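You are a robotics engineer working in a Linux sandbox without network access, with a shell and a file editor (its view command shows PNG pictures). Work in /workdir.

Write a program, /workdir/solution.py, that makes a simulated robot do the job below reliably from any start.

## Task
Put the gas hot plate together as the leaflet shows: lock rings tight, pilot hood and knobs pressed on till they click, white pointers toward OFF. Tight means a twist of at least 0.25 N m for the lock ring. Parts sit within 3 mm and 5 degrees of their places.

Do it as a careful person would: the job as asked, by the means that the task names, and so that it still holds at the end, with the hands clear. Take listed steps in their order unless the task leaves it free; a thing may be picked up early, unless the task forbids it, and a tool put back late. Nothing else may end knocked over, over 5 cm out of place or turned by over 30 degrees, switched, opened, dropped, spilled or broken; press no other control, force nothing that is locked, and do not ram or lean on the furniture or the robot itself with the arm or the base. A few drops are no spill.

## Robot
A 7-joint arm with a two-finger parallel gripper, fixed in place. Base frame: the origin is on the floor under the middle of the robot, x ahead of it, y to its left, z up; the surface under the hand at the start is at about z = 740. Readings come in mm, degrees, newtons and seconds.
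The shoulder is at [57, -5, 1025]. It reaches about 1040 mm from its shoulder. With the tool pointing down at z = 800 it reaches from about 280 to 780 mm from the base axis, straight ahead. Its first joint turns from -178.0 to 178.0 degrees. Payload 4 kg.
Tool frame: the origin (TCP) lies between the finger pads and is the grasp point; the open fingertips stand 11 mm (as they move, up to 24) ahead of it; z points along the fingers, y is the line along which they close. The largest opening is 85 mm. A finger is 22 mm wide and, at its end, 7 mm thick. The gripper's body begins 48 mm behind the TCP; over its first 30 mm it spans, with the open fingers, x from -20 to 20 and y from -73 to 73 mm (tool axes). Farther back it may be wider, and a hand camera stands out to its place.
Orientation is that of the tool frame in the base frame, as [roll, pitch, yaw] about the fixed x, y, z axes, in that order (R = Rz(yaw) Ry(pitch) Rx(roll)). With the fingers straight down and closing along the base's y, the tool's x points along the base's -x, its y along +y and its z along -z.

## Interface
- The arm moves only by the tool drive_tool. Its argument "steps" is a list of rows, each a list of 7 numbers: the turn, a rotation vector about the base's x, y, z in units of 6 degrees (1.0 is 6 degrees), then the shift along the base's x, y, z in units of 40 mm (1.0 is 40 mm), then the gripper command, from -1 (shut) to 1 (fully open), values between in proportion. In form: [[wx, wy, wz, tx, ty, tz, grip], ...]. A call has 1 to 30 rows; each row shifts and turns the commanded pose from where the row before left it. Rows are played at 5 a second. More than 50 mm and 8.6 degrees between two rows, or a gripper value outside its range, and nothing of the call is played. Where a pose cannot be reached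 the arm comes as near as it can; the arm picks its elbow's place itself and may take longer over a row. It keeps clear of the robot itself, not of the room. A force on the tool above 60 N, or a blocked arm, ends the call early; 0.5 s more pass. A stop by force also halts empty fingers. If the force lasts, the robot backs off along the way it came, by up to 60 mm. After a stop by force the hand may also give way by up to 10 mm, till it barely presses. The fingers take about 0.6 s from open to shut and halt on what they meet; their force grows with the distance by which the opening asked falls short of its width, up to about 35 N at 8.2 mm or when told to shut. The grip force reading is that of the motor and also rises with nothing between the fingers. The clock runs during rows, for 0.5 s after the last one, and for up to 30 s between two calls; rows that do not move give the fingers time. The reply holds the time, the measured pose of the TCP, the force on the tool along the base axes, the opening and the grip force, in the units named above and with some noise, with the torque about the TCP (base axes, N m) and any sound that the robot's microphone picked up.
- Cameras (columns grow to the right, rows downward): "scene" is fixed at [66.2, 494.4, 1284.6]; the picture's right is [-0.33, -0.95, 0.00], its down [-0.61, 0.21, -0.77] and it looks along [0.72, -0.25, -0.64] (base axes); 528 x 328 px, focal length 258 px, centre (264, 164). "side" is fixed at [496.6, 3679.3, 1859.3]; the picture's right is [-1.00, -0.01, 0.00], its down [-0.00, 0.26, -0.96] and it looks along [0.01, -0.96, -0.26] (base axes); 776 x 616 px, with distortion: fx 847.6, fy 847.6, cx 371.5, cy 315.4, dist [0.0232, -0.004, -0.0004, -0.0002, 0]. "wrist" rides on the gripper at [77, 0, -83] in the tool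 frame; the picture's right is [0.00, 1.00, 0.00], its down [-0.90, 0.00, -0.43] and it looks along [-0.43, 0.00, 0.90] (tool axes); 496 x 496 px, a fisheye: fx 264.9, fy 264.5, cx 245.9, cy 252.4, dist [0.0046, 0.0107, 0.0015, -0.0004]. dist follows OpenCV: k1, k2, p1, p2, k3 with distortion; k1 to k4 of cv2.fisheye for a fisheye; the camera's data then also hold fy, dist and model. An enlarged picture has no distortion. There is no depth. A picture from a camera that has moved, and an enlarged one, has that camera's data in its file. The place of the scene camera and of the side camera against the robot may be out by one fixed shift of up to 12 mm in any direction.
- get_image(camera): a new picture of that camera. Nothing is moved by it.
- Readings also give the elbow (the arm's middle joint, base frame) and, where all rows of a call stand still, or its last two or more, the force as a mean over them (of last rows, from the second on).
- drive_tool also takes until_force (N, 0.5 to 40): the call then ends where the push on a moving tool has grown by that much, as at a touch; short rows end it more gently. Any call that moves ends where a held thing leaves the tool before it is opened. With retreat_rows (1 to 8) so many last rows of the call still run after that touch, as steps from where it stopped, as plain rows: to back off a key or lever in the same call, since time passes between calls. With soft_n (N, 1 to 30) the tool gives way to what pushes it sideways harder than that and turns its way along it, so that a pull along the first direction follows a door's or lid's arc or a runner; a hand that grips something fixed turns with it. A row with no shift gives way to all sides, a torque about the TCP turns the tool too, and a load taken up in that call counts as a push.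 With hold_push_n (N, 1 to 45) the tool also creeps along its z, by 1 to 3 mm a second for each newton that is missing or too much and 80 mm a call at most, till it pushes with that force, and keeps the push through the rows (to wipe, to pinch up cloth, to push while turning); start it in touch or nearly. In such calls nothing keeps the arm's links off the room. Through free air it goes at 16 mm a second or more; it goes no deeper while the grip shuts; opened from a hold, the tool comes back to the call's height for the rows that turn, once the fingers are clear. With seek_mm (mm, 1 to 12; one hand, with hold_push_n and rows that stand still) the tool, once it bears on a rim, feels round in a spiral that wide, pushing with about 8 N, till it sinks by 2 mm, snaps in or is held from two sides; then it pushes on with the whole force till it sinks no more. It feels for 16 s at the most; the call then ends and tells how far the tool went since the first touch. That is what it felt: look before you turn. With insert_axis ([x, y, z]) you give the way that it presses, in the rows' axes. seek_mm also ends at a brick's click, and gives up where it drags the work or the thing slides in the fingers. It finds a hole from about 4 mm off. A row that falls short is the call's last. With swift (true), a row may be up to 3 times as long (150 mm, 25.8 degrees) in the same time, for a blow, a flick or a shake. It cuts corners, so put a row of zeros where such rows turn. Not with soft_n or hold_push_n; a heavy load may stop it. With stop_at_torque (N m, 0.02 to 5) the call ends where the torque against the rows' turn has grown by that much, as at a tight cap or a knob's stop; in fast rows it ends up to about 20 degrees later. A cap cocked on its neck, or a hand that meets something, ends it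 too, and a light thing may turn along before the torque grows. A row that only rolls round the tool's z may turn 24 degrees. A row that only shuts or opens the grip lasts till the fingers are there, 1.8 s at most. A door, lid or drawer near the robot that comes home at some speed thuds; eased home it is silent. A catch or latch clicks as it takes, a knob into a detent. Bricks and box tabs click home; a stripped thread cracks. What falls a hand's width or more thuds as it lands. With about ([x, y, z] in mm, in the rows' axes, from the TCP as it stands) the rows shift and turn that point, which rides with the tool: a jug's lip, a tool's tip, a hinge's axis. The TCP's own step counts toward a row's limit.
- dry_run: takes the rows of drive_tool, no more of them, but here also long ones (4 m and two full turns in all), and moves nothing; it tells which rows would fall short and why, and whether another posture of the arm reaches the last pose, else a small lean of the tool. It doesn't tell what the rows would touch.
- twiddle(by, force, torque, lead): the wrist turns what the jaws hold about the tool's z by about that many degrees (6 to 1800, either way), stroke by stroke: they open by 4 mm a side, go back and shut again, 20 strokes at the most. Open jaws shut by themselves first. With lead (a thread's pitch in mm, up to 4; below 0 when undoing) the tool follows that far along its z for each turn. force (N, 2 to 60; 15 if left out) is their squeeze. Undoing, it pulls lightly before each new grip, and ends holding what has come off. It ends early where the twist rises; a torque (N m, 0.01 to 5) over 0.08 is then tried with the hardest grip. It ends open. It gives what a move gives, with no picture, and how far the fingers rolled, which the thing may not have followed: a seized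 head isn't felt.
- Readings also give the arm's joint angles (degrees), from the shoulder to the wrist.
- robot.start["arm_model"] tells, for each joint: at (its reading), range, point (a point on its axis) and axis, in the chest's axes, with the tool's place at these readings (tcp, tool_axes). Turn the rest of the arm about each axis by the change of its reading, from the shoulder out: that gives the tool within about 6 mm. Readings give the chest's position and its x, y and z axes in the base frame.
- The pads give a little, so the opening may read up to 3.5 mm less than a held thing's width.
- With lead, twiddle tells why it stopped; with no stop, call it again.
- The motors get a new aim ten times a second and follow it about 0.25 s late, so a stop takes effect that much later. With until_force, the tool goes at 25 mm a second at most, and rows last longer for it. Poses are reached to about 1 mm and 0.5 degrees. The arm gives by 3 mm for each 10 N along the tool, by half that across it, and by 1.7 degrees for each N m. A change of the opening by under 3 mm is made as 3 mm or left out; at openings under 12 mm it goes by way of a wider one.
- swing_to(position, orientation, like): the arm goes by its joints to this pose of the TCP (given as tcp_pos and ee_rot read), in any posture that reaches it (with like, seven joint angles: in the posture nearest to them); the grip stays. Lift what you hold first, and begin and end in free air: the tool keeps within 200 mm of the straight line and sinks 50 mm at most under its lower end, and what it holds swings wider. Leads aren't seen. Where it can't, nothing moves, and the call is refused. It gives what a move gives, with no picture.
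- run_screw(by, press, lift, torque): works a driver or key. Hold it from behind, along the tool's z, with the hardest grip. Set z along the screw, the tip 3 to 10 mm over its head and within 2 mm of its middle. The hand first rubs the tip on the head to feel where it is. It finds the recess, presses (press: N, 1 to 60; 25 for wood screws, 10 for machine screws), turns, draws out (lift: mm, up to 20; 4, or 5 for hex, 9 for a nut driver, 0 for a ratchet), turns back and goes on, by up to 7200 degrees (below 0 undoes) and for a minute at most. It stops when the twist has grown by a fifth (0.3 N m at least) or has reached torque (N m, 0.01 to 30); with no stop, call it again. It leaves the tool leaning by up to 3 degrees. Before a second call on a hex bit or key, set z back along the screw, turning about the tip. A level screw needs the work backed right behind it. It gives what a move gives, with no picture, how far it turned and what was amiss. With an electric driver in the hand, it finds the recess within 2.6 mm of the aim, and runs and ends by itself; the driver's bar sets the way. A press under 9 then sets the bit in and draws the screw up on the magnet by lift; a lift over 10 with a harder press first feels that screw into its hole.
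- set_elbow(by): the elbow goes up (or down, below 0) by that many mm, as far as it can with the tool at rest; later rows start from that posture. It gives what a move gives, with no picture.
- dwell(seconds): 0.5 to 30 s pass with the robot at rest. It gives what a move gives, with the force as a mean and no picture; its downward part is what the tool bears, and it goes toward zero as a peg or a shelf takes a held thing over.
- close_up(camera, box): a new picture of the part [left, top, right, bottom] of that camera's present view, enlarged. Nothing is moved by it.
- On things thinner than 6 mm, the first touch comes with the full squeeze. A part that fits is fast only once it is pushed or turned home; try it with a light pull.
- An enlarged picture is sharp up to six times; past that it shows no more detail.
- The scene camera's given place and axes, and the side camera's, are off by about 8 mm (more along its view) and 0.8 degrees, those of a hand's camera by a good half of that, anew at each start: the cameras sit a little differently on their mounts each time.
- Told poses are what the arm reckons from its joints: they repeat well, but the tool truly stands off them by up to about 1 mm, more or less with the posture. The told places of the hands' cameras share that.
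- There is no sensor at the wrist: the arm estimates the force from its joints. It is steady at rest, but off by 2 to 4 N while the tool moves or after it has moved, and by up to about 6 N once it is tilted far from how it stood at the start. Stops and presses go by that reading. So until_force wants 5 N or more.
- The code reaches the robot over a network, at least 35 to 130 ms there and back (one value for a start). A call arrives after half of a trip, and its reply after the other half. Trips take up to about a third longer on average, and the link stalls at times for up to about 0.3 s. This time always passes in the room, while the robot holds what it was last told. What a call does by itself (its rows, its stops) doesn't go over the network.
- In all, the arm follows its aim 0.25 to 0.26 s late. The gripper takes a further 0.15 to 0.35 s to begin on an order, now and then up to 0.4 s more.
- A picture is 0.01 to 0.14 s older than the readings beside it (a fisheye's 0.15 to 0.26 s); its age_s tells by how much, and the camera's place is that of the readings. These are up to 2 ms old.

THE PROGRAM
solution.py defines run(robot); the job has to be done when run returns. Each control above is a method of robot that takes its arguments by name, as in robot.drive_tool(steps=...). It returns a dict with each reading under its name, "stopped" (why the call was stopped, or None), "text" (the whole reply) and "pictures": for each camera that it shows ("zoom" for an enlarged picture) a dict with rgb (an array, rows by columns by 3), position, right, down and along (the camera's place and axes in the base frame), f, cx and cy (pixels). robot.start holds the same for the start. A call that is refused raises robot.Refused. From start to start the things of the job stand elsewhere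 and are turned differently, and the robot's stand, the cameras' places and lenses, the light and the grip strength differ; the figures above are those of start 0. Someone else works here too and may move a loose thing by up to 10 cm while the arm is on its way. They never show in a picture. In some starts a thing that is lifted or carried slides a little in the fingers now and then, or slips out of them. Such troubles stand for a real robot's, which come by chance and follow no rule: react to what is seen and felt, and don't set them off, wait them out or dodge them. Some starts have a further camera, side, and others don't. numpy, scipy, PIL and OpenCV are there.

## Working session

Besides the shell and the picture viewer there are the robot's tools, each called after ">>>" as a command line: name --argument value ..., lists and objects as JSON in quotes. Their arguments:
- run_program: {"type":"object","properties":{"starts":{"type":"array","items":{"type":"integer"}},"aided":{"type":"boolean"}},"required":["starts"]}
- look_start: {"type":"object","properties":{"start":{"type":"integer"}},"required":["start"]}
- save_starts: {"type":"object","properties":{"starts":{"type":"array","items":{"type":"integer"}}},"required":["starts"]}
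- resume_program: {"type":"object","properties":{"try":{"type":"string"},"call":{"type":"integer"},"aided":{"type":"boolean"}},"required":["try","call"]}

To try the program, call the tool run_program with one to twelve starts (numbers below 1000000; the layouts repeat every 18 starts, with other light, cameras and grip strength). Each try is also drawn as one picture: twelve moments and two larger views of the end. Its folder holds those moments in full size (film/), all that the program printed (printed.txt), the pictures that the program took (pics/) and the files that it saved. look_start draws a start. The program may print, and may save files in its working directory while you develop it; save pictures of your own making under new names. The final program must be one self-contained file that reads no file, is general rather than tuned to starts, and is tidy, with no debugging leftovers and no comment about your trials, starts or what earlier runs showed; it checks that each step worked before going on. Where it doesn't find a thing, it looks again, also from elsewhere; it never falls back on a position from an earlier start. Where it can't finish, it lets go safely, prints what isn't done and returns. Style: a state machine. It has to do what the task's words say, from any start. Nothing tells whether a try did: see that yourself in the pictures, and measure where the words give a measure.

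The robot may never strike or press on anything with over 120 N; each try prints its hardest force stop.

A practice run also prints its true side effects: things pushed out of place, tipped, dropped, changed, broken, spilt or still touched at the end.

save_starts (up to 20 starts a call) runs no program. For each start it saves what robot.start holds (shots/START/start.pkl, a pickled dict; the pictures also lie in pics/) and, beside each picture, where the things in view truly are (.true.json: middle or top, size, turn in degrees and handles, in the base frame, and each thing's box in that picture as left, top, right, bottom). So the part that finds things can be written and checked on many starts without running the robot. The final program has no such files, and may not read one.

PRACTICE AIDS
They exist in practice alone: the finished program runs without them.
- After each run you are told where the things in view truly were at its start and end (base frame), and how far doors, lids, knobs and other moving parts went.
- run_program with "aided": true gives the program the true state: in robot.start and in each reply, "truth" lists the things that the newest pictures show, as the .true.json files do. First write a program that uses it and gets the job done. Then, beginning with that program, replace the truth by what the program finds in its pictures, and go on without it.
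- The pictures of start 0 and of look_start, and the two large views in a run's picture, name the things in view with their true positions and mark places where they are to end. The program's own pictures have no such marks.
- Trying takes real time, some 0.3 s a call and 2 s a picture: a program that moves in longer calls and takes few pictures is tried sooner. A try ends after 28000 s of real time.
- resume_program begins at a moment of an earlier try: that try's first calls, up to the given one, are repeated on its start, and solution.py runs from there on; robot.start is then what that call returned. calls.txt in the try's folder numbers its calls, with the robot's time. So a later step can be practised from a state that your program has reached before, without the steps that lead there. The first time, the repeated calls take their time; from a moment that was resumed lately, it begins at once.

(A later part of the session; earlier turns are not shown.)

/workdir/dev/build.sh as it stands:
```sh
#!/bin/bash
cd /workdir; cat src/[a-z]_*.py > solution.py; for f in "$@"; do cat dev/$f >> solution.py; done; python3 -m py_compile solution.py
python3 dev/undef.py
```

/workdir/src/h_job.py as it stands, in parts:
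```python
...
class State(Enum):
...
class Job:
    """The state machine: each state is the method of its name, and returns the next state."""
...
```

```bash
cd /workdir; cat src/b_parts.py; head -c 600 runs/035_start133/calls.txt
```

```text
# ---------------------------------------------------------------- the hand's shape

def tip_reach(opening):
    """How far the fingertips stand ahead of the TCP."""
    return float(np.interp(opening, [0, 10, 25, 40, 55, 70, 85], [23.8, 24.3, 23.8, 22.3, 19.8, 16.0, 10.8]))


def mirrored(blocks):
    return [Box((-wide, wide), side * np.array(ys), zs) for wide, ys, zs in blocks for side in (-1, 1)]


@lru_cache(maxsize=None)
def gripper_solids(opening):
    """The fingers, and the links with the palm, in the tool frame."""
    tip, half = tip_reach(opening), opening / 2
    fingers = mirrored([(11, (half, half + 7), (tip - 38, tip)), (9, (half + 7, half + 13.5), (tip - 38, tip - 7))])
    elbow = 61.5 + opening / 12
    links = mirrored([(19, (max(half - 2, 0), half + 22), (tip - 44, tip - 35)),
                      (19, (max(half - 2, 0), half + 32), (tip - 57, tip - 44)),
                      (19, (min(half, 12), max(half + 32, (half + 32 + elbow) / 2)), (tip - 70, tip - 57)),
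                      (19, (min(half, 12), max(half + 32, elbow)), (-95, tip - 70))])
    return fingers, links + [Box((-20, 20), (-38, 38), (-90, -48))]


def hand_hides(points, eye, opening, grow=2.0):
    """Which points the gripper hides from the eye; all in the tool frame."""
    fingers, links = gripper_solids(round(opening))
    return crossed(fingers + links, points, eye, grow)


@lru_cache(maxsize=None)
def hand_points(opening):
    """Points on the fingers, and on the hand's body with its camera and the wrist."""
    fingers, links = gripper_solids(opening)
    body = [Tube(40, -180, -85), Tube(48, -360, -180), Box((-58, -38), (-19, 19), (-135, -88)),
            Box((62, 98), (-16, 16), (-122, -78)), Box((30, 84), (-48, 48), (-176, -130))]
    return (np.vstack([solid.skin(6) for solid in fingers]),
            np.vstack([solid.skin(12) for solid in links] + [solid.skin(18) for solid in body]))


# ---------------------------------------------------------------- the kit

ALL_ROUND = tuple(range(0, 360, 15))
LEGS = list(product((-69, 69), repeat=2))


@dataclass(frozen=True)
class Grip:
    """A patch of a part for the pads, which close along y of `frame` once that is turned by one of `turns`."""
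    width: float
    zs: tuple
    xs: tuple = (0.0, 0.0)
    y: float = 0.0
    turns: tuple = ALL_ROUND
    steady: bool = True       # whether the part can be fitted from this grip
    frame: Pose = Pose()
    give: float = 4.5         # how much less than the width the jaws may read on the part


@dataclass(eq=False)
class Kind:
    """A sort of part. Its frame has z up the assembled part and the origin at its lowest point."""
    name: str
    solids: list
    spacing: float = 1.5      # between the edge points that are looked for
    colour: str = "grey"
    level: float = 0.0        # height of the section by which it is known from above
    grips: tuple = ()
    symmetry: float = 0.0     # the turn that maps it on itself; 0 for any
    marks: tuple = ()
    tilts: tuple = tuple(range(0, 181, 15))   # at which it may come to lie; at the first it is laid out
    glossy: bool = False      # whether much of it may show light though it is dark

    def __post_init__(self):
        self.skin = np.vstack([solid.skin(8) for solid in self.solids])
        self.top = float(self.skin[:, 2].max())
        self.middle = UP * self.top / 2
        self.radius = float(np.abs(self.skin[:, :2]).max())
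        self.extent = float(np.linalg.norm(self.skin - self.middle, axis=1).max())
        self.large = self.radius > 50

    def with_inner_edges(self):
        return replace(self, colour="grey")

    def turned_over(self, pose):
        return pose @ Pose(2 * self.level * UP, rot_x(180))


@dataclass(eq=False)
class Thing:
    """A part at a pose, with the score of its sighting and the doubt about its place."""
    kind: Kind
    pose: Pose
    score: float = 1.0
    doubt: float = 0.0

    @property
    def middle(self):
        return self.pose @ self.kind.middle

    @property
    def skin(self):
        return self.pose @ self.kind.skin


def blocked(things, points, eye):
    """Which of the points the things hide from the eye."""
    hidden = np.zeros(len(points), bool)
    for thing in things:
        hidden |= crossed(thing.kind.solids, thing.pose.local(points), thing.pose.local(eye), -0.3)
    return hidden


def grate_solids():
    solids, whole = [], (-72.75, 72.75)
    for side in (-1, 1):
        bar, prong = (side * 65.25, side * 72.75), (side * 22.7, side * 72.75)
        solids += [Box(whole, bar, (48.1, 56.2)), Box(bar, whole, (48.1, 56.2)),
                   Box(prong, (-3.25, 3.25), (52.3, 62)), Box((-3.25, 3.25), prong, (52.3, 62))]
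    return solids + [Tube(4.8, 0, 48.1, at=at) for at in LEGS]


def head_kind(name, radius, spigot):
    return Kind(name, [Tube(radius, 12, 24, bore=8.5), Tube(spigot, 0, 16)], level=15.9,
                grips=(Grip(2 * radius, (11.5, 24)),))


def cap_kind(name, radius):
    return Kind(name, [Tube(radius, 7.2, 14.4), Tube(8, 0, 7.2)], colour="dark", level=10.8,
                grips=(Grip(2 * radius, (7, 14.4)),))


HOOD = Kind("pilot hood", [Tube(9, 0, 19), Tube(4.4, -0.05, 0), Tube(6, 21.95, 22)], 0.7, "grey", 12,
            (Grip(18, (-1.5, 18)),
             Grip(22, (-7.5, 6), turns=(0, 180), steady=False, frame=Pose(11 * UP, rot_x(90) @ rot_y(90)))), 60,
            tuple(Mark(Pose(R=rot_z(turn)) @ Pose([0, 9.3, 12.5], rot_x(90)), 2, 5) for turn in range(0, 360, 60)),
            (90, 0, 45, 180))
BOWL = Kind("drip bowl", [Tube(60.9, 0, 17, bore=58.2), Tube(60.9, 0, 3, bore=17.6)], 2.5, "dark", 2.9,
            tuple(Grip(2.7, (5, 17), y=side * 59.5) for side in (-1, 1)), tilts=tuple(range(0, 91, 10)),
            glossy=True)
RING = Kind("lock ring", [Tube(24, 0, 12, bore=17.3)], 1.5, "brass", 6,
            (Grip(48, (2, 12)), *(Grip(10.6, (2, 12), y=side * 18.7, steady=False) for side in (-1, 1))),
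            tilts=tuple(range(0, 91, 15)))
LARGE_HEAD, SMALL_HEAD = head_kind("large burner head", 28, 12), head_kind("small burner head", 21, 8.5)
CAPS = LARGE_CAP, SMALL_CAP = cap_kind("large burner cap", 29), cap_kind("small burner cap", 22)
GRATE = Kind("pan grate", grate_solids(), 2.5, "dark", 54,
             tuple(Grip(6.5, (52.5, 62), (side * 24, side * 44), turns=(0, 90, 180, 270)) for side in (-1, 1)), 90,
             tilts=(0, 10, 20, 30, 40))
LEG_GRIPS = [Grip(9.6, (12, 36), frame=Pose([*at, 0])) for at in LEGS]
KNOB = Kind("gas knob", [Tube(18, 0, 13.8, bore=17), Tube(18, 0, 13), Tube(3.2, -0.05, 0),
                         Box((-5.85, 5.85), (-16.05, 16.05), (13, 27))], 1.0, "red", 12.9,
            (*(Grip(11.5, (14.6, 26.7), (-10, 10), turns=(turn,)) for turn in (90, 270)),
             Grip(36, (2, 13.6), steady=False),
             Grip(27, (-12, 12), (-5, 5), turns=(0, 180), steady=False, frame=Pose(13.5 * UP, rot_x(90)))), 360,
            (Mark(Pose([0, 9, 27.1]), 2.8, 14.4), Mark(Pose([0, 16.45, 19], rot_x(90)), 2.8, 12)),
            (0, 20, 90, 105, 131, 180))

# What shows of a cap or a head only when it lies upside down, with the share of its edges that proves it.
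UNDERSIDES = {**{cap: (Kind("peg", cap.solids[1:], 0.7), 0.15) for cap in CAPS},
              **{head: (Kind("spigot's end", [Tube(spigot, 1.2, 1.25), Tube(spigot - 1.2, 0, 0.05)], 0.7), 0.35)
                 for head, spigot in ((LARGE_HEAD, 12), (SMALL_HEAD, 8.5))}}

# The plate's frame: origin under the pilot pin on the top face, the knobs on the side of -y.
PLATE_HEIGHT = 70.0
BURNER_X = 92.0
STEM_Y = -112.0
HOLE_RADIUS = 5.5
HOLES = np.array([[side * BURNER_X + x, y, 0] for side in (-1, 1) for x, y in LEGS])
PLATE_TOP = Kind("top", [Box((-180, 180), (-140, 86), (-1, 0))], 4)
PLATE = Kind("hot plate", [Box((-180, 180), (-140, 86), (-PLATE_HEIGHT, 0)),
                           Box((110, 136), (86, 105), (-PLATE_HEIGHT, -20))])
PIN = Kind("pilot pin", [Tube(9, 0, 4), Tube(3.9, 4, 17), Tube(2.85, 17, 18.3)], 0.7)
LARGE_POST, SMALL_POST = (Kind("burner post", [Tube(17, 0, 22, bore=bore)]) for bore in (12.4, 9.1))
STEM = Kind("valve stem", [Tube(9.1, 0, 3), Tube(3.1, 3, 13), Tube(1.9, 13, 13.7)], 0.7)
LEAFLET_ROOM = Kind("room for the leaflet", [Box((-260, 260), (0, 160), (0, 300))])
SOCKETS = Kind("leg holes", [Tube(HOLE_RADIUS, -0.05, 0, at=at) for at in LEGS], 1.0, symmetry=90)


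@dataclass(frozen=True)
class Step:
    """A part and where it goes: onto a socket at `place`, which it meets `entry` above its seat."""
    kind: Kind
    socket: Kind
    place: tuple
    seat: float               # above the socket's origin
    entry: float
    slack: float              # how far above its seat it may stop and yet have gone on
    clicks: bool = False
    turns: tuple = ALL_ROUND  # the ways round that the part may go on

    @property
    def needs_fastening(self):
        return self.clicks or self.kind is RING


def leaflet_steps():
    """The large burner is the left one as seen from the knobs."""
    burners = (-BURNER_X, LARGE_POST, LARGE_HEAD, LARGE_CAP), (BURNER_X, SMALL_POST, SMALL_HEAD, SMALL_CAP)
    return [Step(HOOD, PIN, (0, 0, 0), 4, 13, 7, clicks=True),
            *(Step(BOWL, post, (x, 0, 0), 0, 22, 5.5) for x, post, _, _ in burners),
            *(Step(RING, post, (x, 0, 0), 3, 19, 13) for x, post, _, _ in burners),
            *(Step(head, post, (x, 0, 0), 10, 12, 4) for x, post, head, _ in burners),
            *(Step(cap, head, (x, 0, 10), 17, 7, 3) for x, _, head, cap in burners),
            *(Step(GRATE, SOCKETS, (x, 0, 0), -8, 8, 3, turns=(0, 90, 180, 270)) for x, *_ in burners),
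            *(Step(KNOB, STEM, (x, STEM_Y, 0), 3.5, 10, 6, clicks=True, turns=(0,)) for x, *_ in burners)]


1 8.1 s swing_to
2 9.2 s dwell
3 9.4 s get_image
4 14.4 s drive_tool
5 15.5 s dwell
6 15.6 s get_image
7 18.4 s drive_tool
8 19.6 s dwell
9 19.7 s get_image
10 22.5 s drive_tool
11 23.6 s dwell
12 23.7 s get_image
13 26.6 s drive_tool
14 27.7 s dwell
15 27.8 s get_image
16 30.6 s drive_tool
17 31.8 s dwell
18 31.9 s get_image
19 38.0 s drive_tool
20 39.4 s drive_tool
21 42.1 s drive_tool
22 44.4 s drive_tool
23 47.8 s drive_tool
24 49.2 s drive_tool
25 50.4 s dwell
26 50.5 s get_image
27 54.9 s drive_tool
28 56.0 s dwell
29 56.1 s get_image
30 59.0 s drive_tool
31 60.2 s dwell
32 60.3 s get_im
```

```bash
cd /workdir; cat src/f_arm.py; cat dev/dbg.py; cat dev/resume.py
```

```text
# ---------------------------------------------------------------- the arm

OPEN = 85.0
FLIP = np.diag([1.0, -1.0, -1.0])


def tool_axes(yaw, lean=0.0):
    """Fingers down with the camera toward `yaw`, then leaned so that they point that way."""
    return rot_z(yaw) @ rot_y(-lean) @ FLIP


class Reach:
    """What the arm can reach with its elbow up."""

    def __init__(self, start):
        model = start["arm_model"]
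        chest = Pose(start["chest position"], np.array(start["chest axes"]).T)
        points = chest @ np.array(model["point"])
        self.shoulder = np.array([*points[0, :2], points[1, 2]])
        self.upper = np.linalg.norm(points[3] - points[1])
        self.fore = np.linalg.norm(points[5] - points[3])
        self.hand = np.linalg.norm(chest @ np.array(model["tcp"]) - points[5])
        self.longest = self.upper + self.fore - 4

    def wrist(self, tool):
        return tool.p - self.hand * tool.R[:, 2] - self.shoulder

    def azimuth(self, point):
        return bearing(point - self.shoulder)

    def point(self, azimuth, radius, height):
        return np.array([*(self.shoulder + rot_z(azimuth) @ [radius, 0, 0])[:2], height])

    def polar(self, tool):
        """The wrist's azimuth and radius, the TCP's height, the lean about two axes, and the roll."""
        wrist = self.wrist(tool)
        axes = rot_z(-bearing(wrist)) @ tool.R
        swing = np.cross(-UP, axes[:, 2])
        lean = swing * angle_between(-UP, axes[:, 2]) / max(np.linalg.norm(swing), 1e-9)
        roll = bearing(rotation(-lean) @ axes[:, 0])
        return np.array([bearing(wrist), np.hypot(*wrist[:2]), tool.p[2], lean[0], lean[1], roll])

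    def from_polar(self, values):
        azimuth, radius, height, sideways, inward, roll = values
        axes = rot_z(azimuth) @ rotation([sideways, inward, 0]) @ rot_z(roll) @ FLIP
        return Pose(self.point(azimuth, radius, height) + self.hand * axes[:, 2] * [1, 1, 0], axes)

    def joints(self, tool):
        """Near joint angles for a pose, good enough to choose a posture by."""
        wrist, polar = self.wrist(tool), self.polar(tool)
        span = min(np.linalg.norm(wrist), self.longest)
        bend = np.degrees(np.arccos(np.clip((span ** 2 - self.upper ** 2 - self.fore ** 2)
                                            / (2 * self.upper * self.fore), -1, 1)))
        lift = angle_between(UP, wrist) - bearing(rot_z(bend) @ [self.fore, 0, 0] + [self.upper, 0, 0])
        return np.array([polar[0], lift, 0, bend, 0, 180 + polar[4] - lift - bend, polar[5]])

    def allows(self, tool, margin=0.0):
        if not 255 < np.linalg.norm(self.wrist(tool)) < self.longest - margin:
            return False
        joints = self.joints(tool)
        return abs(joints[5]) < 108 and abs(joints[6]) < 160 and abs(joints[0]) < 125

    def drawn_in(self, tool, margin):
        """The pose, moved toward the robot as far as it takes to be within reach."""
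        wrist = self.wrist(tool)
        excess = np.hypot(*wrist[:2]) - np.sqrt(max((self.longest - margin) ** 2 - wrist[2] ** 2, 0))
        return tool.shifted(rot_z(bearing(wrist)) @ [-max(excess, 0), 0, 0])


def eased(count):
    """Shares of a way in steps of 1 / count at most, which start and end slowly."""
    speeds = np.r_[1 / 3, 2 / 3, np.ones(max(count - 2, 0)), 2 / 3, 1 / 3] if count > 1 else np.ones(1)
    return np.cumsum(speeds) / speeds.sum()


def pace(start, end, step):
    """How many rows it takes from one pose to another."""
    return max(length(end.p - start.p) / step, length(start.turn_to(end)) / 7, 1e-6)


class Arm:
    """The robot's controls in terms of poses. `aim` is the commanded pose, `tool` the measured one."""

    def __init__(self, robot):
        self.robot, self.reply = robot, robot.start
        self.reach = Reach(robot.start)
        self.aim = self.tool
        self.asked = min(OPEN, self.opening)
        self.mount = NOMINAL_MOUNT
        self.lens = None
        self.still = True
        self.heard = ""
        self.hold = None          # the pose, in the tool frame, of the part that is held

    @property
    def tool(self):
        return Pose(self.reply["tcp_pos"], Rotation.from_euler("xyz", self.reply["ee_rot"], degrees=True).as_matrix())

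    @property
    def opening(self):
        return float(self.reply["width"])

    @property
    def force(self):
        return np.array(self.reply["ft_force"], float)

    @property
    def lost_hold(self):
        return self.hold is not None and self.opening < 1.0

    @property
    def polar(self):
        """The aim in polar terms, with the roll on the side on which the last joint stands."""
        values, last = self.reach.polar(self.aim), self.reply["joint angles"][6]
        return np.r_[values[:5], last + wrap(values[5] - last)]

    @property
    def contorted(self):
        """Whether the upper arm or the forearm is twisted far from the plain posture."""
        return max(abs(self.reply["joint angles"][index]) for index in (2, 4)) > 50

    @property
    def winding(self):
        """The side, 1 or -1, on which the last joint nears its stop in a contorted posture; else 0."""
        last = self.reply["joint angles"][6]
        return np.sign(last) if self.contorted and abs(last) > 140 else 0

    def call(self, control, **arguments):
        try:
            self.reply = getattr(self.robot, control)(**arguments)
        except self.robot.Refused as refusal:
            self.aim = self.tool
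            raise Trouble(f"{control} was refused ({refusal})") from refusal
        self.heard += self.reply["text"]
        self.still = control == "dwell"
        return self.reply["stopped"]

    def play(self, poses, **options):
        """Drives through the poses; returns whether a touch that was asked for ended the move."""
        for first in range(0, len(poses), 30):
            rows, before = [], self.aim
            for pose in poses[first:first + 30]:
                row = [*self.aim.turn_to(pose) / 6, *(pose.p - self.aim.p) / 40, self.asked / 42.5 - 1]
                rows.append([float(value) for value in row])
                self.aim = pose
            stopped = self.call("drive_tool", steps=rows, **options)
            if self.lost_hold or (stopped and "row's line" not in stopped):
                self.aim = self.tool
                raise Trouble("the part has slipped from the fingers" if self.lost_hold else stopped)
            if stopped:
                way = self.aim.p - before.p
                self.aim = before.toward(self.aim, (self.tool.p - before.p) @ way / max(way @ way, 1e-9))
                return True
        return False

    def arrive(self, goal):
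        if length(self.tool.p - goal.p) > 5:
            self.rest()
        if length(self.tool.p - goal.p) > 8:
            self.aim = self.tool
            raise Trouble("the arm fell short")

    def follow(self, way, step):
        """A move through free air along a list of poses."""
        way = [self.aim, *way]
        paces = np.cumsum([0, *(pace(a, b, step) for a, b in zip(way, way[1:]))])
        marks = np.interp(eased(int(paces[-1]) + 1) * paces[-1], paces, range(len(way))) - 1e-9
        self.play([way[int(mark)].toward(way[int(mark) + 1], mark % 1) for mark in marks])
        self.arrive(way[-1])

    def move(self, goal, step=25.0):
        self.follow([goal], step)

    def arc(self, goal):
        """A move through free air around the robot that keeps the last joint off its stops."""
        stations = np.linspace(self.polar, self.reach.polar(goal), 21)
        self.follow([self.reach.drawn_in(self.reach.from_polar(station), 12) for station in stations], 32)

    def feel(self, goal, step, force):
        """A straight move that ends at a touch; returns whether there was one."""
        shares = np.linspace(0, 1, int(pace(self.aim, goal, step)) + 2)[1:]
        return self.play([self.aim.toward(goal, share) for share in shares], until_force=force)

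    def settle(self, goal):
        """A move after which the measured place is corrected across the table."""
        self.move(goal)
        for _ in range(3):
            miss = (goal.p - self.tool.p) * [1, 1, 0]
            if length(miss) > 0.45:
                self.move(self.aim.shifted(0.55 * miss))

    def swing(self, goal):
        """A move by the joints into the plain posture; it needs much free air."""
        euler = Rotation.from_matrix(goal.R).as_euler("xyz", degrees=True)
        self.call("swing_to", position=goal.p.tolist(), orientation=euler.tolist(),
                  like=self.reach.joints(goal).tolist())
        self.aim = goal
        self.arrive(goal)

    def push(self, force):
        """Pushes straight down from a light touch, till something clicks or the force is reached."""
        level = self.aim.p[2]
        while "snap" not in self.heard and self.force[2] < force and level - self.aim.p[2] < 1.3 * force:
            give = 0.15 * (self.force - np.clip(self.force, -5, 5)) * [1, 1, 0]
            depth = np.clip((force - self.force[2]) / 6, 1.4, 2.6)
            self.play([self.aim.shifted(share * (give - depth * UP)) for share in (0.5, 1)])
        self.move(self.aim.shifted((self.tool.p[2] - self.aim.p[2]) * UP), 10)

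    def grip(self, opening):
        self.asked = float(np.clip(opening, 0, OPEN))
        self.play([self.aim])

    def rest(self):
        if not self.still:
            self.call("dwell", seconds=0.5)

    def aimed_at(self, point, distance, axes):
        """The pose with these axes from which the camera sees the point above the fingers."""
        sight = axes @ self.mount.R @ rot_x(9) @ UP
        return Pose(point - distance * sight - axes @ self.mount.p, axes)

    def picture(self, control, name, **arguments):
        reply = getattr(self.robot, control)(camera="wrist", **arguments)
        return View(reply["pictures"][name], self.tool, self.opening, self.mount)

    def look(self):
        self.rest()
        view = self.picture("get_image", "wrist")
        self.lens = view.lens
        return view

    def zoom(self, points, margin):
        """An enlarged picture of the points and what lies within `margin` of them."""
        self.rest()
        local = (self.tool @ self.mount).local(points)
        pixels = self.lens.project(np.vstack([local + margin * side * axis for side in (-1, 1) for axis in np.eye(3)]))
        size = 2 * self.lens.centre.mean()
        low, high = np.clip(pixels.min(0), 0, size - 50), np.clip(pixels.max(0), 40, size - 12)
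        return self.picture("close_up", "zoom", box=[int(v) for v in (*low, *np.maximum(high, low + 30))])




# ---- development hooks
import pickle, time, traceback
_t0=time.time(); _out=open('out.txt','w'); _log=[]; _tag=['']; _truth={}; _job=[None]
np.set_printoptions(precision=2,suppress=True,linewidth=200)
def log(*a): print(*a,file=_out,flush=True)
_SKIP=('clock','tcp_pos','ee_rot','ft_force','ft_torque','width','gripper_force','joint angles','elbow','chest position','chest axes',"joints allow a turn about the tool's z of",'mean force')
_call=Arm.call; _n=[0]; _calls=open('trace.txt','w')
def _dcall(self,control,**a):
    r=_call(self,control,**a); l=self.reply; _n[0]+=1
    opt={k:v for k,v in a.items() if k not in('steps','camera','position','orientation','like','seconds')}
    extra=[x.split('; the commanded')[0] for x in l['text'].split('\n') if x.split(':')[0] not in _SKIP and 'times; it has' not in x]
    self.line_=' '.join(str(v) for v in (f'#{_n[0]}',control,len(a.get('steps',[])) or '',opt or '',l.get('clock'),l.get('tcp_pos'),l.get('ee_rot'),'F',l.get('ft_force'),'T',l.get('ft_torque'),'w',l.get('width'),l.get('gripper_force'),*extra))
    print(self.line_,'q',l.get('joint angles'),file=_calls,flush=True)
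    if control=='twiddle' or any('changed by as much' not in x for x in extra): log('     ',f'#{_n[0]}',control,l.get('tcp_pos'),'F',l.get('ft_force'),'w',l.get('width'),*extra)
    return r
Arm.call=_dcall
def _dpicture(self,control,name,**a):
    l=getattr(self.robot,control)(camera='wrist',**a); _n[0]+=1
    print(f'#{_n[0]} {control} pic {len(_log)}',_tag[0],file=_calls,flush=True)
    c=dict(l['pictures'][name]); c['jpg']=cv2.imencode('.png',c.pop('rgb'))[1]; _truth['now']=l.get('truth'); j=_job[0]
    st=None
    if j is not None and j.scene is not None:
        T=lambda ts:[(t.kind.name,t.pose.p,t.pose.R,t.score) for t in ts]
        st=dict(plate=(j.scene.plate.p,j.scene.plate.R),loose=T(j.scene.loose),fitted=T(j.scene.fitted),part=T([j.part])[0] if j.part else None,doubt=j.part.doubt if j.part else 0,hold=(self.hold.p,self.hold.R) if self.hold is not None else None,left=len(j.steps),
                target=(j.plan.target.p,j.plan.target.R) if j.plan else None,pal=dict(j.scene.palette.__dict__))
    with open('log.pkl','ab') as f: pickle.dump(dict(n=_n[0],i=len(_log),tag=_tag[0],cam=c,p=self.tool.p,R=self.tool.R,w=self.opening,mount=(self.mount.p,self.mount.R),truth=l.get('truth'),st=st),f)
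    _log.append(_n[0])
    return View(l['pictures'][name],self.tool,self.opening,self.mount)
Arm.picture=_dpicture
def P_(p): return f'{p.p} yaw {p.yaw:.1f} tilt {p.tilt:.1f}'
def _D(reach,tool): p=reach.polar(tool); return f'({p[3]:.0f},{p[4]:.0f},{p[5]:.0f})'
def _wrap_state(name):
    f=getattr(Job,name)
    def g(self):
        if time.time()-_t0>3000 and name!='finish': log('TIMEOUT'); return State.FINISH
        _job[0]=self; _tag[0]=name+' '+(self.step.kind.name.split()[-1] if self.steps else '')
        if name!='choose': log(f'{name.upper()} {self.step.kind.name if self.steps else ""} #{_n[0]} t={self.arm.reply.get("clock")}')
        try: r=f(self)
        except Trouble as t: log('   TROUBLE',t,'|',self.arm.line_ if hasattr(self.arm,'line_') else ''); raise
        except Exception: log(traceback.format_exc()); raise
        if name=='calibrate': log('   plate',P_(self.scene.plate),'mount',self.arm.mount.p-NOMINAL_MOUNT.p,turn_vector(self.arm.mount.R@NOMINAL_MOUNT.R.T))
        if name=='survey': log('   loose',[(t.kind.name.split()[-1],round(t.score,2)) for t in self.scene.loose])
        if name=='seek': log('   suspects',[(np.round(t.middle),round(float(t.score),2)) for t in self.suspects],[(t['centre'],t['tilt']) for t in _truth.get('now') or [] if t['name']==self.part.kind.name])
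        if r is State.PICK: p=self.plan; log('   plan',f'{p.purpose.name}{p.target.tilt:.0f}','axial'*int(p.approach[2]<.999),f'{p.cost:.1f} w{p.grip.width}',_D(self.reach,self.part.pose@p.hold.inverse()),_D(self.reach,p.target@p.hold.inverse()))
        return r
    setattr(Job,name,g)
for _s in State:
    _wrap_state(_s.name.lower())
def _true(kind,pose):
    ts=[t for t in _truth.get('now') or [] if t['name']==kind.name]
    if not ts: return ''
    m=pose@kind.middle; t=min(ts,key=lambda t:np.linalg.norm(m-t['centre']))
    return f"err {np.round(m-t['centre'],1)} true yaw {t['yaw']} tilt {t['tilt']} foot {t['foot_top_z'][0]}"
_fit=fit_shape; _quiet=[0]
def _line(what,kind,f,guess): log(f'   pic {len(_log)-1} {what} s{f.support:.2f} d',np.round(f.pose@kind.middle-guess@kind.middle,1),'turn',np.round(guess.turn_to(f.pose),1),f'tilt {f.pose.tilt:.1f}',_true(kind,f.pose))
def fit_shape(views,kind,guess,*a,**k):
    f=_fit(views,kind,guess,*a,**k); _quiet.append(f); del _quiet[1:-1]
    if not _quiet[0] and kind is not PLATE_TOP: _line(kind.name.split()[-1],kind,f,guess)
    return f
def _hush(g,what):
    def h(view,thing,*a):
        _quiet[0]=1
        try: f=g(view,thing,*a)
        finally: _quiet[0]=0
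        _line(what,thing.kind,f,thing.pose); return f
    return h
examine=_hush(examine,'examine'); _et=examine_tumbled
def examine_tumbled(views,kind,likely,*a):
    _quiet[0]=1
    try: f=_et(views,kind,likely,*a)
    finally: _quiet[0]=0
    _line('TUMBLED',kind,f,likely[0]); return f
_rh=Job.refit_hold
def _drh(self,view):
    before=self.held().pose; _quiet[0]=1
    try: _rh(self,view)
    finally: _quiet[0]=0; _line('hold',self.part.kind,_quiet[-1],before)
Job.refit_hold=_drh
_feel=Arm.feel
def _dfeel(self,goal,*a):
    r=_feel(self,goal,*a); j=_job[0]
    if _tag[0][:4]!='pick' or r: log('   feel',r,'left',self.tool.p-goal.p,'F',self.reply['ft_force'],('above seat %.1f'%(j.held().pose.p[2]-j.plan.target.p[2])) if self.hold is not None else '')
    return r
Arm.feel=_dfeel

DONE=6; LOST=[479,98]
_R=Reach.__init__
def _r(self,start): _R(self,_START)
Reach.__init__=_r
_cal0=Job.calibrate
def _cal1(self):
    r=_cal0(self)
    for _ in range(DONE):
        s=self.steps.pop(0); self.scene.fitted.append(Thing(s.kind,self.scene.plate@Pose(s.place+s.seat*UP)))
    k=self.step.kind; self.disturbed.add(k); self.suspects=[Thing(k,Pose([*LOST,self.scene.table]),.5,12)]
    return r
Job.calibrate=_cal1
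_cs=Job.complete_step
def _cs1(self,look): _cs(self,look); return State.FINISH
Job.complete_step=_cs1
_START={'arm_model': {'at': [-30.11, 24.93, -64.4, 89.83, 22.76, 79.64, 143.66], 'range': [[-175.0, 175.0], [-126.0, 126.0], [-175.0, 175.0], [2.0, 145.0], [-175.0, 175.0], [-117.0, 117.0], [-175.0, 175.0]], 'point': [[60.0, 0.0, -128.4], [57.3, -4.7, 0.0], [130.8, -54.6, 190.8], [204.4, -94.1, 384.0], [366.4, 32.4, 349.0], [450.3, 94.3, 330.0], [450.3, 94.4, 162.6]], 'axis': [[0.0, 0.0, 1.0], [0.5016, 0.8651, 0.0], [-0.3646, 0.2114, -0.9068], [-0.4907, 0.7841, 0.3801], [-0.7925, -0.5829, 0.1794], [-0.5926, 0.8055, -0.0005], [-0.0007, 0.0001, 1.0]], 'slides': [False, False, False, False, False, False, False], 'tcp': [450.4, 94.4, 20.5], 'tool_axes': [[-1.0, 0.0, -0.0007], [0.0, 1.0, -0.0001], [0.0007, -0.0001, -1.0]]}, 'chest position': [-0.0, 0.1, 1024.7], 'chest axes': [[1.0, -0.0002, 0.0], [0.0002, 1.0, 0.0], [0.0, 0.0, 1.0]]}
```

```bash
cd /workdir; cp solution.py dev/solution_v2.py; sed -n 1,140p runs/035_start133/calls.txt | awk '{print $1":"$2,$4}' | tr '\n' ' ' | sed 's/drive_tool/d/g; s/dwell/w/g; s/get_image/IMG/g; s/close_up/ZOOM/g'; ls runs/035_start133/pics | head -60 | tr '\n' ' '
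```

```text
1:8.1 swing_to 2:9.2 w 3:9.4 IMG 4:14.4 d 5:15.5 w 6:15.6 IMG 7:18.4 d 8:19.6 w 9:19.7 IMG 10:22.5 d 11:23.6 w 12:23.7 IMG 13:26.6 d 14:27.7 w 15:27.8 IMG 16:30.6 d 17:31.8 w 18:31.9 IMG 19:38.0 d 20:39.4 d 21:42.1 d 22:44.4 d 23:47.8 d 24:49.2 d 25:50.4 w 26:50.5 IMG 27:54.9 d 28:56.0 w 29:56.1 IMG 30:59.0 d 31:60.2 w 32:60.3 IMG 33:63.3 d 34:64.4 w 35:64.5 IMG 36:67.5 d 37:68.6 w 38:68.8 IMG 39:72.2 d 40:73.3 w 41:73.4 IMG 42:73.9 ZOOM 43:83.9 d 44:84.8 d 45:85.9 w 46:86.0 ZOOM 47:87.5 d 48:89.7 d 49:90.9 w 50:91.0 ZOOM 51:92.3 d 52:94.1 d 53:95.2 w 54:95.3 ZOOM 55:100.6 d 56:101.7 w 57:103.9 d 58:108.8 d 59:109.9 w 60:110.0 IMG 61:113.7 d 62:114.8 w 63:114.9 IMG 64:120.9 d 65:122.0 w 66:122.1 IMG 67:122.4 ZOOM 68:127.7 d 69:128.8 w 70:128.9 ZOOM 71:160.3 d 72:164.2 d 73:165.3 w 74:165.4 IMG 75:165.8 ZOOM 76:167.9 d 77:168.8 d 78:169.9 w 79:170.1 ZOOM 80:171.6 d 81:173.8 d 82:174.9 w 83:175.0 ZOOM 84:176.5 d 85:178.3 d 86:179.4 w 87:179.5 ZOOM 88:181.8 d 89:183.3 d 90:185.9 d 91:187.1 d 92:189.0 d 93:190.9 d 94:192.0 w 95:192.1 IMG 96:192.5 ZOOM 97:196.0 d 98:197.1 w 99:197.2 ZOOM 100:206.6 d 101:209.4 d 102:210.6 w 103:210.7 IMG 104:213.6 d 105:214.7 w 106:214.8 IMG 107:217.9 d 108:219.0 w 109:219.2 IMG 110:222.1 d 111:223.3 w 112:223.4 IMG 113:226.3 d 114:227.4 w 115:227.5 IMG 116:230.2 d 117:231.3 w 118:231.4 IMG 119:234.8 d 120:235.9 w 121:236.0 IMG 122:239.3 d 123:240.4 w 124:240.5 IMG 125:243.7 d 126:244.9 w 127:245.0 IMG 128:248.3 d 129:249.4 w 130:249.5 IMG 131:253.6 d 132:254.7 w 133:254.8 IMG 134:257.8 d 135:259.0 w 136:259.1 IMG 137:262.1 d 138:263.3 w 139:263.4 IMG 140:266.5 d 000_scene.json 000_scene.png 000_wrist.json 000_wrist.png 004_wrist.json 004_wrist.png 008_wrist.json 008_wrist.png 012_wrist.json 012_wrist.png 015_wrist.json 015_wrist.png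 019_wrist.json 019_wrist.png 023_wrist.json 023_wrist.png 034_wrist.json 034_wrist.png 038_wrist.json 038_wrist.png 041_wrist.json 041_wrist.png 045_wrist.json 045_wrist.png 049_wrist.json 049_wrist.png 052_wrist.json 052_wrist.png 053_zoom.json 053_zoom.png 059_zoom.json 059_zoom.png 064_zoom.json 064_zoom.png 069_zoom.json 069_zoom.png 077_wrist.json 077_wrist.png 081_wrist.json 081_wrist.png 085_wrist.json 085_wrist.png 086_zoom.json 086_zoom.png 090_zoom.json 090_zoom.png 095_wrist.json 095_wrist.png 096_zoom.json 096_zoom.png 101_zoom.json 101_zoom.png 105_zoom.json 105_zoom.png 110_zoom.json 110_zoom.png 119_wrist.json 119_wrist.png 120_zoom.json 120_zoom.png 
```

```bash
cd /workdir; cat > dev/short.py <<'E'

# stop after the first step
_cs_short=Job.complete_step
def _cs_short1(self,look):
    _cs_short(self,look); return State.FINISH
Job.complete_step=_cs_short1
MOST_SURVEYS=3
E
dev/build.sh dbg.py short.py
```

```text
(no output)
```

>>> run_program --starts '[133,126]' --aided true

```text
start 133: the program ran to its end; ended at 218 s after 125 calls; force stops 0; side effects: none; picture: runs/036_start133/film.png
truly, at the start (base frame, mm): gas hot plate middle [627.0, 59.0, 786.0], turned -91.0 degrees; drip bowl middle [462.0, 335.0, 748.0], turned -89.0 degrees; large burner head middle [399.0, -100.0, 752.0], turned -61.0 degrees; large burner cap middle [382.0, 146.0, 747.0], turned -104.0 degrees; pan grate middle [687.0, 424.0, 771.0], turned -68.0 degrees; drip bowl middle [481.0, -242.0, 748.0], turned -11.0 degrees; small burner head middle [404.0, 224.0, 752.0], turned -79.0 degrees; small burner cap middle [437.0, 2.0, 747.0], turned -93.0 degrees; pan grate middle [647.0, -225.0, 771.0], turned -92.0 degrees; lock ring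 middle [402.0, 445.0, 746.0], turned -157.0 degrees; gas knob middle [394.0, 540.0, 753.0], turned -77.0 degrees; lock ring middle [413.0, -379.0, 746.0], turned 60.0 degrees; gas knob middle [757.0, -345.0, 753.0], turned -95.0 degrees; pilot hood middle [427.0, 77.0, 749.0], turned 125.0 degrees
truly, at the end (base frame, mm): gas hot plate middle [627.0, 59.0, 786.0], turned -91.0 degrees; drip bowl middle [462.0, 335.0, 748.0], turned -89.0 degrees; large burner head middle [399.0, -100.0, 752.0], turned -61.0 degrees; large burner cap middle [382.0, 146.0, 747.0], turned -104.0 degrees; pan grate middle [687.0, 424.0, 771.0], turned -68.0 degrees; drip bowl middle [481.0, -242.0, 748.0], turned -11.0 degrees; small burner head middle [404.0, 224.0, 752.0], turned -79.0 degrees; small burner cap middle [437.0, 2.0, 747.0], turned -93.0 degrees; pan grate middle [647.0, -225.0, 771.0], turned -92.0 degrees; lock ring middle [402.0, 445.0, 746.0], turned -157.0 degrees; gas knob middle [394.0, 540.0, 753.0], turned -77.0 degrees; lock ring middle [413.0, -379.0, 746.0], turned 60.0 degrees; gas knob middle [757.0, -345.0, 753.0], turned -95.0 degrees; pilot hood middle [645.0, 58.0, 825.0], turned 162.0 degrees
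PICK: the part has slipped from the fingers
Not done: drip bowl, drip bowl, lock ring, lock ring, large burner head, small burner head, large burner cap, small burner cap, pan grate, pan grate, gas knob, gas knob

start 126: the program ran to its end; ended at 1061 s after 740 calls; force stops 0; side effects: none; picture: runs/036_start126/film.png
truly, at the start (base frame, mm): gas hot plate middle [691.0, 48.0, 786.0], turned -86.0 degrees; drip bowl middle [535.0, 330.0, 748.0], turned -87.0 degrees; large burner head middle [498.0, -112.0, 752.0], turned -151.0 degrees; large burner cap middle [502.0, 144.0, 747.0], turned -104.0 degrees; pan grate middle [756.0, 435.0, 771.0], turned -18.0 degrees; drip bowl middle [565.0, -240.0, 748.0], turned -174.0 degrees; small burner head middle [480.0, 223.0, 752.0], turned -89.0 degrees; small burner cap middle [508.0, -10.0, 747.0], turned -126.0 degrees; pan grate middle [733.0, -246.0, 771.0], turned -89.0 degrees; lock ring middle [535.0, 476.0, 746.0], turned 120.0 degrees; gas knob middle [605.0, 462.0, 753.0], turned -2.0 degrees; lock ring middle [515.0, -486.0, 746.0], turned -108.0 degrees; gas knob middle [781.0, -392.0, 753.0], turned 37.0 degrees; pilot hood middle [745.0, 307.0, 749.0], turned 167.0 degrees
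truly, at the end (base frame, mm): gas hot plate middle [691.0, 48.0, 786.0], turned -86.0 degrees; drip bowl middle [535.0, 330.0, 748.0], turned -87.0 degrees; large burner head middle [498.0, -112.0, 752.0], turned -151.0 degrees; large burner cap middle [502.0, 144.0, 747.0], turned -104.0 degrees; pan grate middle [756.0, 435.0, 771.0], turned -18.0 degrees; drip bowl middle [565.0, -240.0, 748.0], turned -174.0 degrees; small burner head middle [480.0, 223.0, 752.0], turned -89.0 degrees; small burner cap middle [508.0, -10.0, 747.0], turned -126.0 degrees; pan grate middle [767.0, -336.0, 771.0], turned -87.0 degrees; lock ring middle [535.0, 476.0, 746.0], turned 120.0 degrees; gas knob middle [605.0, 462.0, 753.0], turned -2.0 degrees; lock ring middle [515.0, -486.0, 746.0], turned -108.0 degrees; gas knob middle [781.0, -392.0, 753.0], turned 37.0 degrees; pilot hood middle [709.0, 49.0, 825.0], turned -104.0 degrees
Not done: drip bowl, drip bowl, lock ring, lock ring, large burner head, small burner head, large burner cap, small burner cap, pan grate, pan grate, gas knob, gas knob
```

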